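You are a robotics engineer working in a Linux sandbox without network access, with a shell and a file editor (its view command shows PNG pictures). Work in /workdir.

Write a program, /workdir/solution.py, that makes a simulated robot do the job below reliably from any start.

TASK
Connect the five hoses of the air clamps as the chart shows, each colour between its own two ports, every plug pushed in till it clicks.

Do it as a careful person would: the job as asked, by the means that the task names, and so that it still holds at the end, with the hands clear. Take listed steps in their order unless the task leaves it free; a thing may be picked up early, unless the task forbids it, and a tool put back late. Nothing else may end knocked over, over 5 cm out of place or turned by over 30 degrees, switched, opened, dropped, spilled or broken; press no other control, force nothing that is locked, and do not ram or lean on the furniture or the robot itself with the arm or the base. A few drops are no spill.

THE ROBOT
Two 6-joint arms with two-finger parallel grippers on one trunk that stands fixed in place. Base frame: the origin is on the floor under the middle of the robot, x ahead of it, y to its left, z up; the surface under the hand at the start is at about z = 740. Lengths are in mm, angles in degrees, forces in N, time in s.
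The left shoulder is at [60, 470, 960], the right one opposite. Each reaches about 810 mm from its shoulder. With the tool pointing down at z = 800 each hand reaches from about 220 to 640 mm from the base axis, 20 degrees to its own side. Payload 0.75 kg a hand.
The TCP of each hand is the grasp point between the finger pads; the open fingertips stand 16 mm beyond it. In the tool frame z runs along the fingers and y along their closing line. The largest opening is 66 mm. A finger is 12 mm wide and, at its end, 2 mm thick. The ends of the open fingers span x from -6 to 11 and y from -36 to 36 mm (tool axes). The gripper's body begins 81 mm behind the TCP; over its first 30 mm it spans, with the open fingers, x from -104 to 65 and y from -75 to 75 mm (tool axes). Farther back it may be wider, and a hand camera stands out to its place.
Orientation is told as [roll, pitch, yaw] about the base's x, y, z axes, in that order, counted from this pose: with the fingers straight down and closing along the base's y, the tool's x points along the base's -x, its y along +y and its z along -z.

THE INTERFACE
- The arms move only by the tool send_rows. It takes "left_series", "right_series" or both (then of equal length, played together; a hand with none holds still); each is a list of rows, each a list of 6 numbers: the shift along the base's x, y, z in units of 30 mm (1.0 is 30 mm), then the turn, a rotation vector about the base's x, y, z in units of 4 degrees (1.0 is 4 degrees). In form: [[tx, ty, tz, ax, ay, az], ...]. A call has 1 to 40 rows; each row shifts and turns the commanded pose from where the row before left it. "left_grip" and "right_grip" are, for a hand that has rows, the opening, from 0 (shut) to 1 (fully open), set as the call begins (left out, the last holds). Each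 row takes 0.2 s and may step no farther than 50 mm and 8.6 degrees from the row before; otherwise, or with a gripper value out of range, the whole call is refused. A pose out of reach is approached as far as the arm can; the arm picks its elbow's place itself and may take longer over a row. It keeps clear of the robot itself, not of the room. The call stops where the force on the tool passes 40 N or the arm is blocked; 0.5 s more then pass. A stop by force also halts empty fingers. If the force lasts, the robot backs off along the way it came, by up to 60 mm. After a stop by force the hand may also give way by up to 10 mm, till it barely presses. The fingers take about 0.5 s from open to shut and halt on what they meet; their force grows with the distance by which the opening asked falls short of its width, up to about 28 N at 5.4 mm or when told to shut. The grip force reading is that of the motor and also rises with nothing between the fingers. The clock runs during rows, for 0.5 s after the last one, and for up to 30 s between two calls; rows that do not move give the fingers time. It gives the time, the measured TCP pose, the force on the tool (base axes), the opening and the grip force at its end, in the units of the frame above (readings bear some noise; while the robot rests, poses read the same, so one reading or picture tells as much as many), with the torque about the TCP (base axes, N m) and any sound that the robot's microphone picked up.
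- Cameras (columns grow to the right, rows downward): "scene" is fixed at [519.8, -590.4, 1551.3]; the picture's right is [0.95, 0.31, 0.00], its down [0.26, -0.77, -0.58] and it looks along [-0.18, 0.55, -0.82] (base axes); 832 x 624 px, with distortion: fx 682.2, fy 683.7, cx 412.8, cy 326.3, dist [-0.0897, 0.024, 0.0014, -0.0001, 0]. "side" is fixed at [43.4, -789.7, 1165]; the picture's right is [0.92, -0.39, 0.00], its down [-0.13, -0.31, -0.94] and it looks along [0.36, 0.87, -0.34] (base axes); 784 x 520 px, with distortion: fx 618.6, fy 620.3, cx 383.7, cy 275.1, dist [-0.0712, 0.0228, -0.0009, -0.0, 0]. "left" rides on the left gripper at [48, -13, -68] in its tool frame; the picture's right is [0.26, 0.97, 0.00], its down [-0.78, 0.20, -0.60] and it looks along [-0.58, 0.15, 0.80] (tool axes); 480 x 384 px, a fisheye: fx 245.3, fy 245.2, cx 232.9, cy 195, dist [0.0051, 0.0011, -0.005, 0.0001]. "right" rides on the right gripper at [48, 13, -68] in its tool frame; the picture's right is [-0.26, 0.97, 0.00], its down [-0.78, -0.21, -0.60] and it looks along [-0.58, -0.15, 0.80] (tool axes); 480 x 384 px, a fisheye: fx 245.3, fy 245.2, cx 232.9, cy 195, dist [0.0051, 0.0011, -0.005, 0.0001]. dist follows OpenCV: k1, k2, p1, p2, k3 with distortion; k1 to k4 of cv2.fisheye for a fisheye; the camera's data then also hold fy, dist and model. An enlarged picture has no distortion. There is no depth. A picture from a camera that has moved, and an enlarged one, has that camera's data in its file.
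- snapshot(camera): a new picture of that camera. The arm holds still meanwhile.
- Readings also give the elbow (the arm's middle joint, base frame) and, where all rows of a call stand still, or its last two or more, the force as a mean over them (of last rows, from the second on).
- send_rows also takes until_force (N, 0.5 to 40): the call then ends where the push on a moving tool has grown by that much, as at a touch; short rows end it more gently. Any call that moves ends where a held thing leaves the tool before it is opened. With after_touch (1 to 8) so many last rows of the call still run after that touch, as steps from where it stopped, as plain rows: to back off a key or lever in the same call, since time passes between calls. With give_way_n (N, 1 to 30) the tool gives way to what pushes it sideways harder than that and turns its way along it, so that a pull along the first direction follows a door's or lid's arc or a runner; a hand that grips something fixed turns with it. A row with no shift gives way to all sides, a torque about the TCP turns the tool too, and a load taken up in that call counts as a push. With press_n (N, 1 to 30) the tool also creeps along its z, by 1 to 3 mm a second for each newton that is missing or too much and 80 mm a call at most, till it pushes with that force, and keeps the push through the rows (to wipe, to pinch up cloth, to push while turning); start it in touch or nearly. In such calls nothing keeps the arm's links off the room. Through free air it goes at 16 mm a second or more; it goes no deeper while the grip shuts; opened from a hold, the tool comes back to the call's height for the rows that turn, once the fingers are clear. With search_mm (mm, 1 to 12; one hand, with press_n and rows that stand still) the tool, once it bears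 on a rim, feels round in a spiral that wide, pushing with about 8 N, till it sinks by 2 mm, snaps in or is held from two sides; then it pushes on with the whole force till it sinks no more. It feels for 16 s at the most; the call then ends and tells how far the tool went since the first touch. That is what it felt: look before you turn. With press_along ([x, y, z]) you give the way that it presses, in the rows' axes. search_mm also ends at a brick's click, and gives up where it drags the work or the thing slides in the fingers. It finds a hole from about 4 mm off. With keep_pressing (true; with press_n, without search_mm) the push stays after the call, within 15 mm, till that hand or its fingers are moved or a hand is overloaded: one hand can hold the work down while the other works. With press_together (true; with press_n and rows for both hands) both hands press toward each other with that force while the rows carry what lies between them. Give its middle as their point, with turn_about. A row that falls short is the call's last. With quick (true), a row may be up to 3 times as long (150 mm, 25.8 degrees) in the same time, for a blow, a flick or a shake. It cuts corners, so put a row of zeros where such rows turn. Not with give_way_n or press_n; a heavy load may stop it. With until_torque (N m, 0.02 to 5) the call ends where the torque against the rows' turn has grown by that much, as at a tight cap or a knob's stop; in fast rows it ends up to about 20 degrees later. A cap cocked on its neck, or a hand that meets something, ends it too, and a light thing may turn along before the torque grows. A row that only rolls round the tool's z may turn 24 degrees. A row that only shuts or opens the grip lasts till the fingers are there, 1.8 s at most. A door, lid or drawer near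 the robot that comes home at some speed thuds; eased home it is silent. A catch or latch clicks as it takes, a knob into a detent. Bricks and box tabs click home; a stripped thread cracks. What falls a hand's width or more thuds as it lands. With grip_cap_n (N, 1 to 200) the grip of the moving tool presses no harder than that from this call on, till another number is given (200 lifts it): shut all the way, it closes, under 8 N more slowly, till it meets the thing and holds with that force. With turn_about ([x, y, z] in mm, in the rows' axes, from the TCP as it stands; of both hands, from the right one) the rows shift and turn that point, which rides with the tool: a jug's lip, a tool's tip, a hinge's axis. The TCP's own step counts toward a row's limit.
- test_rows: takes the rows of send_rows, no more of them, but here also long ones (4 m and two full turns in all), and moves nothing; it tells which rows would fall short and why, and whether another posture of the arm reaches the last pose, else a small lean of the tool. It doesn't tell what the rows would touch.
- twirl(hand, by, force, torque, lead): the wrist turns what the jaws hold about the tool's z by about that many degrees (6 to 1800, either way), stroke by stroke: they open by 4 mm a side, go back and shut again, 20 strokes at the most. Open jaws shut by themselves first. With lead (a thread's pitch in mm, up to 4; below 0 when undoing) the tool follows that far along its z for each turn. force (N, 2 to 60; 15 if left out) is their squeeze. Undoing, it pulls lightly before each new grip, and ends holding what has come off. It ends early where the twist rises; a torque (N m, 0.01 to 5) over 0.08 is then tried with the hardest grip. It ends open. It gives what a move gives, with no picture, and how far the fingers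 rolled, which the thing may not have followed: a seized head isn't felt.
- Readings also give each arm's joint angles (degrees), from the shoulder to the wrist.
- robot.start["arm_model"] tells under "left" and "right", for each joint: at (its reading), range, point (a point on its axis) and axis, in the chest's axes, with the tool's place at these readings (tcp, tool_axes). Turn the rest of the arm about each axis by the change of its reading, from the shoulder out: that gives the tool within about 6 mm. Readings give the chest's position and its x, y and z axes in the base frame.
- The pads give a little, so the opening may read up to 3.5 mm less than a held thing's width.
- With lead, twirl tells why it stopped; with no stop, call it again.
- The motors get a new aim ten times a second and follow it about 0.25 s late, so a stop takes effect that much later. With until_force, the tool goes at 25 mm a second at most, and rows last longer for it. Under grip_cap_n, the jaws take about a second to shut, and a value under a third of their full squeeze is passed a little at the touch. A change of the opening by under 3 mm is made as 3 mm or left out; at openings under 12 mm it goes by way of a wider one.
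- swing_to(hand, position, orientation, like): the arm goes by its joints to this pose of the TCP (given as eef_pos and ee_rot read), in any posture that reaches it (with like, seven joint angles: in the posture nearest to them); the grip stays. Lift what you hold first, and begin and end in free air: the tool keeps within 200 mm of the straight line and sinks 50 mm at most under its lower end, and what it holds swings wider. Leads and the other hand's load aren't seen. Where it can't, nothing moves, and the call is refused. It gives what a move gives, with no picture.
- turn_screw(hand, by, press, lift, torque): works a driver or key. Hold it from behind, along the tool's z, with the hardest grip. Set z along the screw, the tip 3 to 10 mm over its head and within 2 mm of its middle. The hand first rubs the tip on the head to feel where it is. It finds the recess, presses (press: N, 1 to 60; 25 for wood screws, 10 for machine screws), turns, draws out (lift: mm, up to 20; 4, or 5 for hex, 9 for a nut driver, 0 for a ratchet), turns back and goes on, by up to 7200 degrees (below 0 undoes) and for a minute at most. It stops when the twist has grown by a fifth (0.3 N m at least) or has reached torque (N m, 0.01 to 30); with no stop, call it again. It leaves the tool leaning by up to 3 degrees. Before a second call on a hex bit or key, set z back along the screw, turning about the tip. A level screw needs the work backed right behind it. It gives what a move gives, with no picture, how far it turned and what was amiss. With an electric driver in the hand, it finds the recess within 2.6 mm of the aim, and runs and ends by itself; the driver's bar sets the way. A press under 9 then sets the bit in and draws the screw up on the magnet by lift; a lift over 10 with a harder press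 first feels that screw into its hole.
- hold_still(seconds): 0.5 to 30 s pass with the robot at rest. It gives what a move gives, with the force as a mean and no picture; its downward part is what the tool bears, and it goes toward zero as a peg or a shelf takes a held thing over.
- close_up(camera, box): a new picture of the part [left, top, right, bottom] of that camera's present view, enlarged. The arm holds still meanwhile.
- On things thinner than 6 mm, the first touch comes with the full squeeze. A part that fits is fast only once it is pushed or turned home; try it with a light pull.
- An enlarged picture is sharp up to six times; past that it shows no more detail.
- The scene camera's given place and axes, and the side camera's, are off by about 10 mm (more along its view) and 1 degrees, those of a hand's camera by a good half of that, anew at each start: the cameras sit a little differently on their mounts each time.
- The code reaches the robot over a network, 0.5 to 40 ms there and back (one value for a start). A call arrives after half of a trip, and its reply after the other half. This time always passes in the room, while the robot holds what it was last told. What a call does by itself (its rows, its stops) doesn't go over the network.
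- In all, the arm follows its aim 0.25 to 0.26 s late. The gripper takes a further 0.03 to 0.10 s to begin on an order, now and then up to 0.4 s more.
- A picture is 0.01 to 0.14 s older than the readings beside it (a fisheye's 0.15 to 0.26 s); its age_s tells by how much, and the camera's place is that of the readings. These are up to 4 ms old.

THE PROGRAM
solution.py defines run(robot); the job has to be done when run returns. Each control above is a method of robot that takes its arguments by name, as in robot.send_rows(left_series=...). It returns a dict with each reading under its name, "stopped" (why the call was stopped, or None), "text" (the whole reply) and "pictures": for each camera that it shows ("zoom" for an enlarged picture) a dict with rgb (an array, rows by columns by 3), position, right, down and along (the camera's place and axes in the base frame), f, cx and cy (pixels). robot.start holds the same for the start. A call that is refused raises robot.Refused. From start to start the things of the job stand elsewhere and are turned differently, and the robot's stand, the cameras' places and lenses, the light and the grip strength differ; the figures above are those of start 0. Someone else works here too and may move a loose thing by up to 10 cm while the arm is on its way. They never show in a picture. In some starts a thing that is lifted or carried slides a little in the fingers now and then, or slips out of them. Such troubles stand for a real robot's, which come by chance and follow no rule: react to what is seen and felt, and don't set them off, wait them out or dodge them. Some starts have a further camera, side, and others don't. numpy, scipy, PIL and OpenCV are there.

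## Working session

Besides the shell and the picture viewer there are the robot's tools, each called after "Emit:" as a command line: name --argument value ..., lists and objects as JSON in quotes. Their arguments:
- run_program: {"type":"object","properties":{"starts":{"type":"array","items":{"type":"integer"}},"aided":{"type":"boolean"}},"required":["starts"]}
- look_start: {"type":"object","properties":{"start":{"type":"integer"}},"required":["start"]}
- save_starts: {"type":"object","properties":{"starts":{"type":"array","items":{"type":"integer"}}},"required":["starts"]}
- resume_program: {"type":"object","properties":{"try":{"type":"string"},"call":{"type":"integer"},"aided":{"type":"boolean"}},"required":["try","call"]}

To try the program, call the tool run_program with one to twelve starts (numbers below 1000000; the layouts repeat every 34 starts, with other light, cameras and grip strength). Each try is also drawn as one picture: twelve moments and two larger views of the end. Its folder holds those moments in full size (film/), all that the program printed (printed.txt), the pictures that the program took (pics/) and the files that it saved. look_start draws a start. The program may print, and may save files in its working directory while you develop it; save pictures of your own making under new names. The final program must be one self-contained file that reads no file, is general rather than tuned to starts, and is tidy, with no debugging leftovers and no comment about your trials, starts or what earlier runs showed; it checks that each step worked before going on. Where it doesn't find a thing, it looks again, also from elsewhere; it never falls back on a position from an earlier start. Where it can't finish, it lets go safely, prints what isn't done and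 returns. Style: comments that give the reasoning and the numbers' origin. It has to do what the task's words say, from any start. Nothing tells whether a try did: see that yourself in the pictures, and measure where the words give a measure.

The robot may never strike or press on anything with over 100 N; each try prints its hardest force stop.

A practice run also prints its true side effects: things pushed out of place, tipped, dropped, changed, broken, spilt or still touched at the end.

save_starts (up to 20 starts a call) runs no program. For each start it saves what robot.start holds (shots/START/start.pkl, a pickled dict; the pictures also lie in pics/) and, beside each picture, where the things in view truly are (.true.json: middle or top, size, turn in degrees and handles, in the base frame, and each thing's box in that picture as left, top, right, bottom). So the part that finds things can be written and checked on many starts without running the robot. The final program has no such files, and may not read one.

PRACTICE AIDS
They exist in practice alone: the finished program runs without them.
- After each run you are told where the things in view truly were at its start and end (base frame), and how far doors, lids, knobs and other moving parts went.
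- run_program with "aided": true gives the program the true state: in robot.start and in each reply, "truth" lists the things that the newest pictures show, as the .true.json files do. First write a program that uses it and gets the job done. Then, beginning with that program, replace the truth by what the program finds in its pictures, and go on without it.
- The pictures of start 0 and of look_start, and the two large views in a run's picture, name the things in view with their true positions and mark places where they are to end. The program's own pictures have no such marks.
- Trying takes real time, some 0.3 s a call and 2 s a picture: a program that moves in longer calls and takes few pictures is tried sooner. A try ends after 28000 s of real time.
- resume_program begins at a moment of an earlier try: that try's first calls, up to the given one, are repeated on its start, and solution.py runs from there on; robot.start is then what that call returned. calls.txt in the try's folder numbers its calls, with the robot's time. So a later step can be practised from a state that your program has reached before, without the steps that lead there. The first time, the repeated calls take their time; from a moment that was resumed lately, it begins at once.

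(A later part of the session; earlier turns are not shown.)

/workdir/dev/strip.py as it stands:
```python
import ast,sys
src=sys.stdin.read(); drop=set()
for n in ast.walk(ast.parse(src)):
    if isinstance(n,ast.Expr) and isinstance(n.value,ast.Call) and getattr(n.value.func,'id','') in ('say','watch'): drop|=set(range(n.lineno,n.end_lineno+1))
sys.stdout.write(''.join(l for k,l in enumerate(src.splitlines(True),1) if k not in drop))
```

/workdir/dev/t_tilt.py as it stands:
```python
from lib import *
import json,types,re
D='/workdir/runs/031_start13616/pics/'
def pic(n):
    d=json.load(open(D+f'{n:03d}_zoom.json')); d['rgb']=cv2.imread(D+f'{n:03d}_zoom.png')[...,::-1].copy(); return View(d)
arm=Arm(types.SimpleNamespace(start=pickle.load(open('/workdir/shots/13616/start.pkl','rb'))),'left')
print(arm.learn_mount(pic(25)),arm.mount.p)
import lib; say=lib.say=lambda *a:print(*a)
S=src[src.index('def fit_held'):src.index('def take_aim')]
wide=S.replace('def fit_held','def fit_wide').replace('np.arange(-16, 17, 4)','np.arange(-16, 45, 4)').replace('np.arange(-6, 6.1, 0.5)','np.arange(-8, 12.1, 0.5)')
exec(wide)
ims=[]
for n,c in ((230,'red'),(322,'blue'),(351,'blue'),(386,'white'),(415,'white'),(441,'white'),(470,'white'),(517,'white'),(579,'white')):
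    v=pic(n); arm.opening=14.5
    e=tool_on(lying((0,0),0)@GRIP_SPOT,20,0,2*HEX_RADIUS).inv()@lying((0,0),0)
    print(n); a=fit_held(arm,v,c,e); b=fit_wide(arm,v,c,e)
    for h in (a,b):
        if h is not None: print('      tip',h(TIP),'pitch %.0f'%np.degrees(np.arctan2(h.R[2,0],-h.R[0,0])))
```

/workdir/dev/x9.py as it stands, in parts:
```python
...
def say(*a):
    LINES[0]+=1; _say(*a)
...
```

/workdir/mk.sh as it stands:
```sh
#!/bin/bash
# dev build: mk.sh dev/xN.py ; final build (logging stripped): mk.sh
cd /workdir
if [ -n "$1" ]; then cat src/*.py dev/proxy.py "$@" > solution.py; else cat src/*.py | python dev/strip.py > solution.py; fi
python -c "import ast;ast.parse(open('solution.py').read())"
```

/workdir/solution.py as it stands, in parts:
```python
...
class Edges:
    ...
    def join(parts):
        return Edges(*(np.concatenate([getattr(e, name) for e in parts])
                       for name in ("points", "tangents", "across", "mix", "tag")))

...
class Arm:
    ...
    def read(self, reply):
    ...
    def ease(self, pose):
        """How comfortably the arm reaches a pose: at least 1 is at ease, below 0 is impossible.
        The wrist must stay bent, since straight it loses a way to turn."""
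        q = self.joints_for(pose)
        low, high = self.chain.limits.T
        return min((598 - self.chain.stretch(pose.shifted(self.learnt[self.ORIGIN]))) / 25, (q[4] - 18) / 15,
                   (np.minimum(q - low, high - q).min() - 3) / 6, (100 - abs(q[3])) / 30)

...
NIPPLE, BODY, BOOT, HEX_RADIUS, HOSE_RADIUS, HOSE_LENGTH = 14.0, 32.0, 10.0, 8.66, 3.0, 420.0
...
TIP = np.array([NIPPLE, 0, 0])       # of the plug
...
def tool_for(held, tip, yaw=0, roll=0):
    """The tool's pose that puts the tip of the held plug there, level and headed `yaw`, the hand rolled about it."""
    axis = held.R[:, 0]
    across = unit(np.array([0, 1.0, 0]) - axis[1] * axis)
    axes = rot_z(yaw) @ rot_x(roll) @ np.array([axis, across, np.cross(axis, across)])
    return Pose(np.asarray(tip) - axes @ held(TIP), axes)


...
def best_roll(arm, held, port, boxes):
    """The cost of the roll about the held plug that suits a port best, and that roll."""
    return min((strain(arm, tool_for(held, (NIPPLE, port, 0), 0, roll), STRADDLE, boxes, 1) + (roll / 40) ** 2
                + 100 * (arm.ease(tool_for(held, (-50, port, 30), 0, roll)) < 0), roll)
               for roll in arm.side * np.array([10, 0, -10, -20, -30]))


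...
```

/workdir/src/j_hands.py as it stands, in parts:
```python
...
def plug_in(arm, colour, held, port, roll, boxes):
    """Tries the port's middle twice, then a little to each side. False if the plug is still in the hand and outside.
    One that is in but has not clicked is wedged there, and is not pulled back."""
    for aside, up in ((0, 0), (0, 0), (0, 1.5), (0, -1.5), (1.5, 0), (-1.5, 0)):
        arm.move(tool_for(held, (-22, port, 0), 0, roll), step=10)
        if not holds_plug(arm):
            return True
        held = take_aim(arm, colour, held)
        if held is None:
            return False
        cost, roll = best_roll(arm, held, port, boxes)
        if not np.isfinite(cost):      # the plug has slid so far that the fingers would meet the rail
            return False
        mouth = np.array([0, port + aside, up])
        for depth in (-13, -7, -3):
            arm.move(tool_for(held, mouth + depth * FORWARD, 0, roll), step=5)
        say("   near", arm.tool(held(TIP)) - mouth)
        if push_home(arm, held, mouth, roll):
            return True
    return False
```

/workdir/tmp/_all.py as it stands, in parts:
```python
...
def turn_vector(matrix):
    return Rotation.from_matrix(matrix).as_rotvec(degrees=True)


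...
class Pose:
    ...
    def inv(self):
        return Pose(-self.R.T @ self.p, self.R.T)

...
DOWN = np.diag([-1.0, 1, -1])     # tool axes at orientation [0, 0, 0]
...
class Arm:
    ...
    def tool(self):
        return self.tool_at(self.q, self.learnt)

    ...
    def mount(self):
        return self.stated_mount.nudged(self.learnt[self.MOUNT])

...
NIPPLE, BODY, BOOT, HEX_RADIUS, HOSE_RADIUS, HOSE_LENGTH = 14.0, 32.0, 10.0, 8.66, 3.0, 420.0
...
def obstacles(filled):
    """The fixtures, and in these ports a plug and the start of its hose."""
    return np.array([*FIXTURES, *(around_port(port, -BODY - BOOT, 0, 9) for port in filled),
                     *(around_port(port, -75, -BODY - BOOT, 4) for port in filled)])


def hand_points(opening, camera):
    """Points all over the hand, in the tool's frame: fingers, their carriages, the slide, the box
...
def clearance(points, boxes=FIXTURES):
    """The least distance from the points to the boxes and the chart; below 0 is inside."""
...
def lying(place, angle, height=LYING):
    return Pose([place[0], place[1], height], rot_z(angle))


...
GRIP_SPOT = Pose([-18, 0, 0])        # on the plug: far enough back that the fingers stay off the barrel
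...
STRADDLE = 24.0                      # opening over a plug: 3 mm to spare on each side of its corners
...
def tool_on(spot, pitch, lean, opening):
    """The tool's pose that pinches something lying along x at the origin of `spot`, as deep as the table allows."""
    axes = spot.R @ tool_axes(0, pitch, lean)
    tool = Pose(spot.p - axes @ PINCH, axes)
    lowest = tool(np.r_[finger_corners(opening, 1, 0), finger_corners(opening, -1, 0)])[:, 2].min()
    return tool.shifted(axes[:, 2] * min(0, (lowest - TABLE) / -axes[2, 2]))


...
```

```bash
cd /workdir && cp -r src tmp/src_029 && python - <<'E'
p='src/j_hands.py'; s=open(p).read()
a='''        cost, roll = best_roll(arm, held, port, boxes)
        if not np.isfinite'''
assert s.count(a)==1
s=s.replace(a,'''        cost, roll = best_roll(arm, held, port, boxes)
        say("   roll", cost, roll, held(TIP), "pitch %.0f" % np.degrees(np.arctan2(held.R[2, 0], -held.R[0, 0])),
            "ease %.2f" % arm.ease(tool_for(held, (NIPPLE, port, 0), 0, roll)))
        if not np.isfinite''')
open(p,'w').write(s)
E
./mk.sh && cmp solution.py tmp/solution_029.py && echo "final unchanged"; ./mk.sh dev/x9.py
```

```text
final unchanged
```

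Emit:
run_program --starts '[13616,13630]'

```text
start 13616: the program ran to its end; ended at 813 s after 543 calls; force stops 0; side effects: none; picture: runs/033_start13616/film.png
truly, at the start (base frame, mm): green air hose middle [282.0, -26.0, 744.0]; green hose plug middle [286.0, 210.0, 747.0], turned -48.0 degrees; green hose plug middle [278.0, -262.0, 747.0], turned 20.0 degrees; red air hose middle [396.0, 174.0, 744.0]; red hose plug middle [438.0, 407.0, 747.0], turned 32.0 degrees; red hose plug middle [353.0, -58.0, 747.0], turned 96.0 degrees; yellow air hose middle [404.0, -103.0, 745.0]; yellow hose plug middle [355.0, 127.0, 748.0], turned -75.0 degrees; yellow hose plug middle [430.0, -337.0, 747.0], turned 138.0 degrees; blue air hose middle [387.0, -17.0, 748.0]; blue hose plug middle [389.0, 214.0, 748.0], turned -171.0 degrees; blue hose plug middle [311.0, -234.0, 747.0], turned -33.0 degrees; white air hose middle [478.0, -94.0, 744.0]; white hose plug middle [473.0, 142.0, 747.0], turned -46.0 degrees; white hose plug middle [483.0, -330.0, 747.0], turned 22.0 degrees; hose chart middle [693.0, -35.0, 963.0], turned -90.0 degrees
truly, at the end (base frame, mm): green air hose middle [372.0, -231.0, 765.0]; green hose plug middle [490.0, -127.0, 780.0], turned 75.0 degrees; green hose plug middle [489.0, -335.0, 780.0], turned 85.0 degrees; red air hose middle [380.0, 188.0, 764.0]; red hose plug middle [490.0, 315.0, 780.0], turned 87.0 degrees; red hose plug middle [489.0, 57.0, 780.0], turned 109.0 degrees; yellow air hose middle [371.0, -173.0, 760.0]; yellow hose plug middle [490.0, -81.0, 780.0], turned 22.0 degrees; yellow hose plug middle [490.0, -265.0, 780.0], turned 99.0 degrees; blue air hose middle [377.0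, 128.0, 764.0]; blue hose plug middle [490.0, 245.0, 780.0], turned 90.0 degrees; blue hose plug middle [489.0, 11.0, 780.0], turned 90.0 degrees; white air hose middle [372.0, 48.0, 762.0]; white hose plug middle [490.0, 150.0, 780.0], turned 90.0 degrees; white hose plug middle [490.0, -35.0, 780.0], turned 91.0 degrees; wooden riser middle [335.0, -640.0, 746.0], turned -90.0 degrees
Looking again: there is no room for the fingers at the red plug.
All five hoses are connected.
maps 19 real 858

start 13630: the program ran to its end; ended at 884 s after 595 calls; force stops 4, the hardest at 40 N; side effects: none; picture: runs/033_start13630/film.png
truly, at the start (base frame, mm): green air hose middle [319.0, -178.0, 744.0]; green hose plug middle [309.0, 58.0, 747.0], turned -45.0 degrees; green hose plug middle [328.0, -414.0, 747.0], turned 26.0 degrees; red air hose middle [349.0, 185.0, 744.0]; red hose plug middle [361.0, 421.0, 747.0], turned -38.0 degrees; red hose plug middle [337.0, -51.0, 747.0], turned -92.0 degrees; yellow air hose middle [403.0, -103.0, 744.0]; yellow hose plug middle [373.0, 131.0, 747.0], turned 30.0 degrees; yellow hose plug middle [441.0, -335.0, 747.0], turned 0.0 degrees; blue air hose middle [432.0, 163.0, 746.0]; blue hose plug middle [439.0, 398.0, 747.0], turned 178.0 degrees; blue hose plug middle [459.0, -70.0, 748.0], turned 12.0 degrees; white air hose middle [436.0, -26.0, 744.0]; white hose plug middle [449.0, 210.0, 747.0], turned 39.0 degrees; white hose plug middle [417.0, -261.0, 748.0], turned -97.0 degrees; hose chart middle [693.0, 15.0, 963.0], turned -90.0 degrees
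truly, at the end (base frame, mm): green air hose middle [373.0, -180.0, 763.0]; green hose plug middle [490.0, -77.0, 780.0], turned 89.0 degrees; green hose plug middle [489.0, -285.0, 780.0], turned 93.0 degrees; red air hose middle [380.0, 237.0, 768.0]; red hose plug middle [490.0, 365.0, 780.0], turned 88.0 degrees; red hose plug middle [490.0, 107.0, 780.0], turned 165.0 degrees; yellow air hose middle [371.0, -123.0, 760.0]; yellow hose plug middle [490.0, -31.0, 780.0], turned 73.0 degrees; yellow hose plug middle [489.0, -215.0, 780.0], turned -173.0 degrees; blue air hose middle [376.0, 179.0, 764.0]; blue hose plug middle [490.0, 295.0, 780.0], turned 90.0 degrees; blue hose plug middle [489.0, 61.0, 780.0], turned 91.0 degrees; white air hose middle [371.0, 109.0, 760.0]; white hose plug middle [490.0, 200.0, 780.0], turned 89.0 degrees; white hose plug middle [490.0, 15.0, 780.0], turned -87.0 degrees; wooden riser middle [335.0, -590.0, 746.0], turned -90.0 degrees
All five hoses are connected.
maps 21 real 894
```

```bash
cd /workdir/dev && cat >> t_tilt.py <<'E'
print('----')
arm.learnt[arm.ORIGIN]=503,-35,780
boxes=obstacles({350,92,280,46})
lib.say=say=lambda *a:None
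for n in (386,415,441,470,517,579):
    v=pic(n); tool=v.stated@arm.stated_mount.inv()
    print(n,'tool pitch/roll',turn_vector(tool.R@DOWN.T).round(),end=' ')
    for P in (20,30):
        e=tool_on(lying((0,0),0)@GRIP_SPOT,P,0,2*HEX_RADIUS).inv()@lying((0,0),0)
        for f in (fit_held,fit_wide):
            h=f(arm,v,'white',e)
            if h is None: print('| None',end=' '); continue
            c,r=best_roll(arm,h,185,boxes); t=tool_for(h,(NIPPLE,185,0),0,10)
            print('| p%.0f c%.1f ease%.1f room%.1f'%(np.degrees(np.arctan2(h.R[2,0],-h.R[0,0])),c,arm.ease(t),clearance(t(hand_points(STRADDLE,arm.mount.p)),boxes)),end=' ')
    print()
E
python t_tilt.py | sed -n '/----/,$p'; cat x12.py | head -30
```

```text
----
386 tool pitch/roll [ -1. -22.  -2.] | p22 c0.0 ease2.2 room19.0 | None | None | None 
415 tool pitch/roll [ -2. -21.  -2.] | None | p46 c0.1 ease0.9 room13.8 | None | None 
441 tool pitch/roll [ -2. -21.  -2.] | p37 c0.1 ease1.5 room17.9 | p39 c0.1 ease1.3 room18.3 | None | p39 c0.1 ease1.3 room18.3 
470 tool pitch/roll [ -2. -22.  -2.] | p36 c0.1 ease1.5 room16.4 | None | p44 c0.1 ease1.0 room13.2 | None 
517 tool pitch/roll [ -1. -12.  -1.] | None | None | None | None 
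579 tool pitch/roll [ -2. -22.  -2.] | p38 c0.1 ease1.4 room8.9 | p41 c0.1 ease1.2 room7.0 | p39 c0.1 ease1.3 room8.3 | p39 c0.1 ease1.3 room8.3 
def experiment(robot):
    a=Arm(robot,'right'); b=Arm(robot,'left'); park(b); park(a); out=[]; k=0
    for yaw,pitch,lean in ((-90,20,0),(90,20,0),(-90,20,-15),(-90,20,15),(0,20,0),(150,20,0),(-150,20,0)):
        for y in (-620,-545,-470,-395,-320,-200,-50):
            for x in (210,230,250,270,290):
                top=Pose([x,y,904],tool_axes(yaw,pitch,lean)); mid=Pose([330,y,950],tool_axes(yaw/2,pitch,lean))
                u=[30,30,30,4,4,4]
                rows=[(mid.minus(a.command)/u).tolist(),(top.minus(mid)/u).tolist()]+[[0,0,-4/30,0,0,0]]*38
                r=robot.test_rows(right_series=rows); out.append((yaw,pitch,lean,x,y,{k:v for k,v in r.items() if k!='pictures'}))
    pickle.dump(out,open('data.pkl','wb'))
```

```bash
cd /workdir && ./mk.sh && cmp solution.py tmp/solution_029.py && for d in runs/029_* runs/030_* runs/031_*; do cmp -s solution.py $d/solution.py || echo differs $d; done; echo "restored"; grep -n "open(\|pickle\|say(\|truth\|imwrite" solution.py; python - <<'E'
import glob,collections
C=collections.Counter(); n=0; printed=0; anyretry=0; rim=0
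for d in sorted(glob.glob('runs/029_*')+glob.glob('runs/030_*')+glob.glob('runs/031_*')):
    P=[l.strip() for l in open(d+'/printed.txt') if l.strip()]; n+=1
    T=[l for l in P if l.startswith('Looking')]; printed+=bool(T)
    assert P[-1]=='All five hoses are connected.'
    for l in T: C[' '.join(w for w in l.split() if w not in ('red','blue','white','yellow','green'))]+=1
    t=[float(l.split()[1]) for l in open(d+'/calls.txt') if 'close_up' in l]; t=[x for x in t if x>80]
    groups=1+sum(b-a>28 for a,b in zip(t,t[1:])); again=len(t)-groups
    silent=groups-10-sum('did not go in' in l for l in T); rim+=again; anyretry+=bool(T or again or silent)
    if silent or again: print(d,'re-aims',again,'unprinted extra connects',silent)
print(n,'tries;',printed,'with printed retries;',anyretry,'with any;',rim,'re-aims'); print(C)
E
```

```text
restored
runs/029_start6806 re-aims 1 unprinted extra connects 0
runs/029_start6810 re-aims 1 unprinted extra connects 0
runs/029_start6811 re-aims 1 unprinted extra connects 0
runs/029_start6815 re-aims 1 unprinted extra connects 0
runs/029_start6817 re-aims 3 unprinted extra connects 0
runs/029_start6819 re-aims 1 unprinted extra connects 0
runs/029_start6822 re-aims 2 unprinted extra connects 0
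runs/030_start10208 re-aims 1 unprinted extra connects 0
runs/030_start10214 re-aims 1 unprinted extra connects 0
runs/030_start10224 re-aims 2 unprinted extra connects 0
runs/030_start10225 re-aims 1 unprinted extra connects 0
runs/030_start10226 re-aims 6 unprinted extra connects 0
runs/030_start10227 re-aims 1 unprinted extra connects 0
runs/030_start10228 re-aims 1 unprinted extra connects 0
runs/030_start10229 re-aims 1 unprinted extra connects 0
runs/030_start10231 re-aims 2 unprinted extra connects 0
runs/030_start10232 re-aims 1 unprinted extra connects 0
runs/030_start10233 re-aims 3 unprinted extra connects 0
runs/031_start13601 re-aims 1 unprinted extra connects 0
runs/031_start13612 re-aims 1 unprinted extra connects 0
runs/031_start13616 re-aims 1 unprinted extra connects 0
runs/031_start13618 re-aims 4 unprinted extra connects 0
runs/031_start13620 re-aims 1 unprinted extra connects 0
runs/031_start13630 re-aims 1 unprinted extra connects 0
34 tries; 14 with printed retries; 28 with any; 39 re-aims
Counter({'Looking again: there is no room for the fingers at the plug.': 19, 'Looking again: the plug did not go in.': 7, 'Looking again: the plug is not where it was seen.': 4, 'Looking again: the fingers missed the hose.': 4, 'Looking again: the hose caught on something.': 1})
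```

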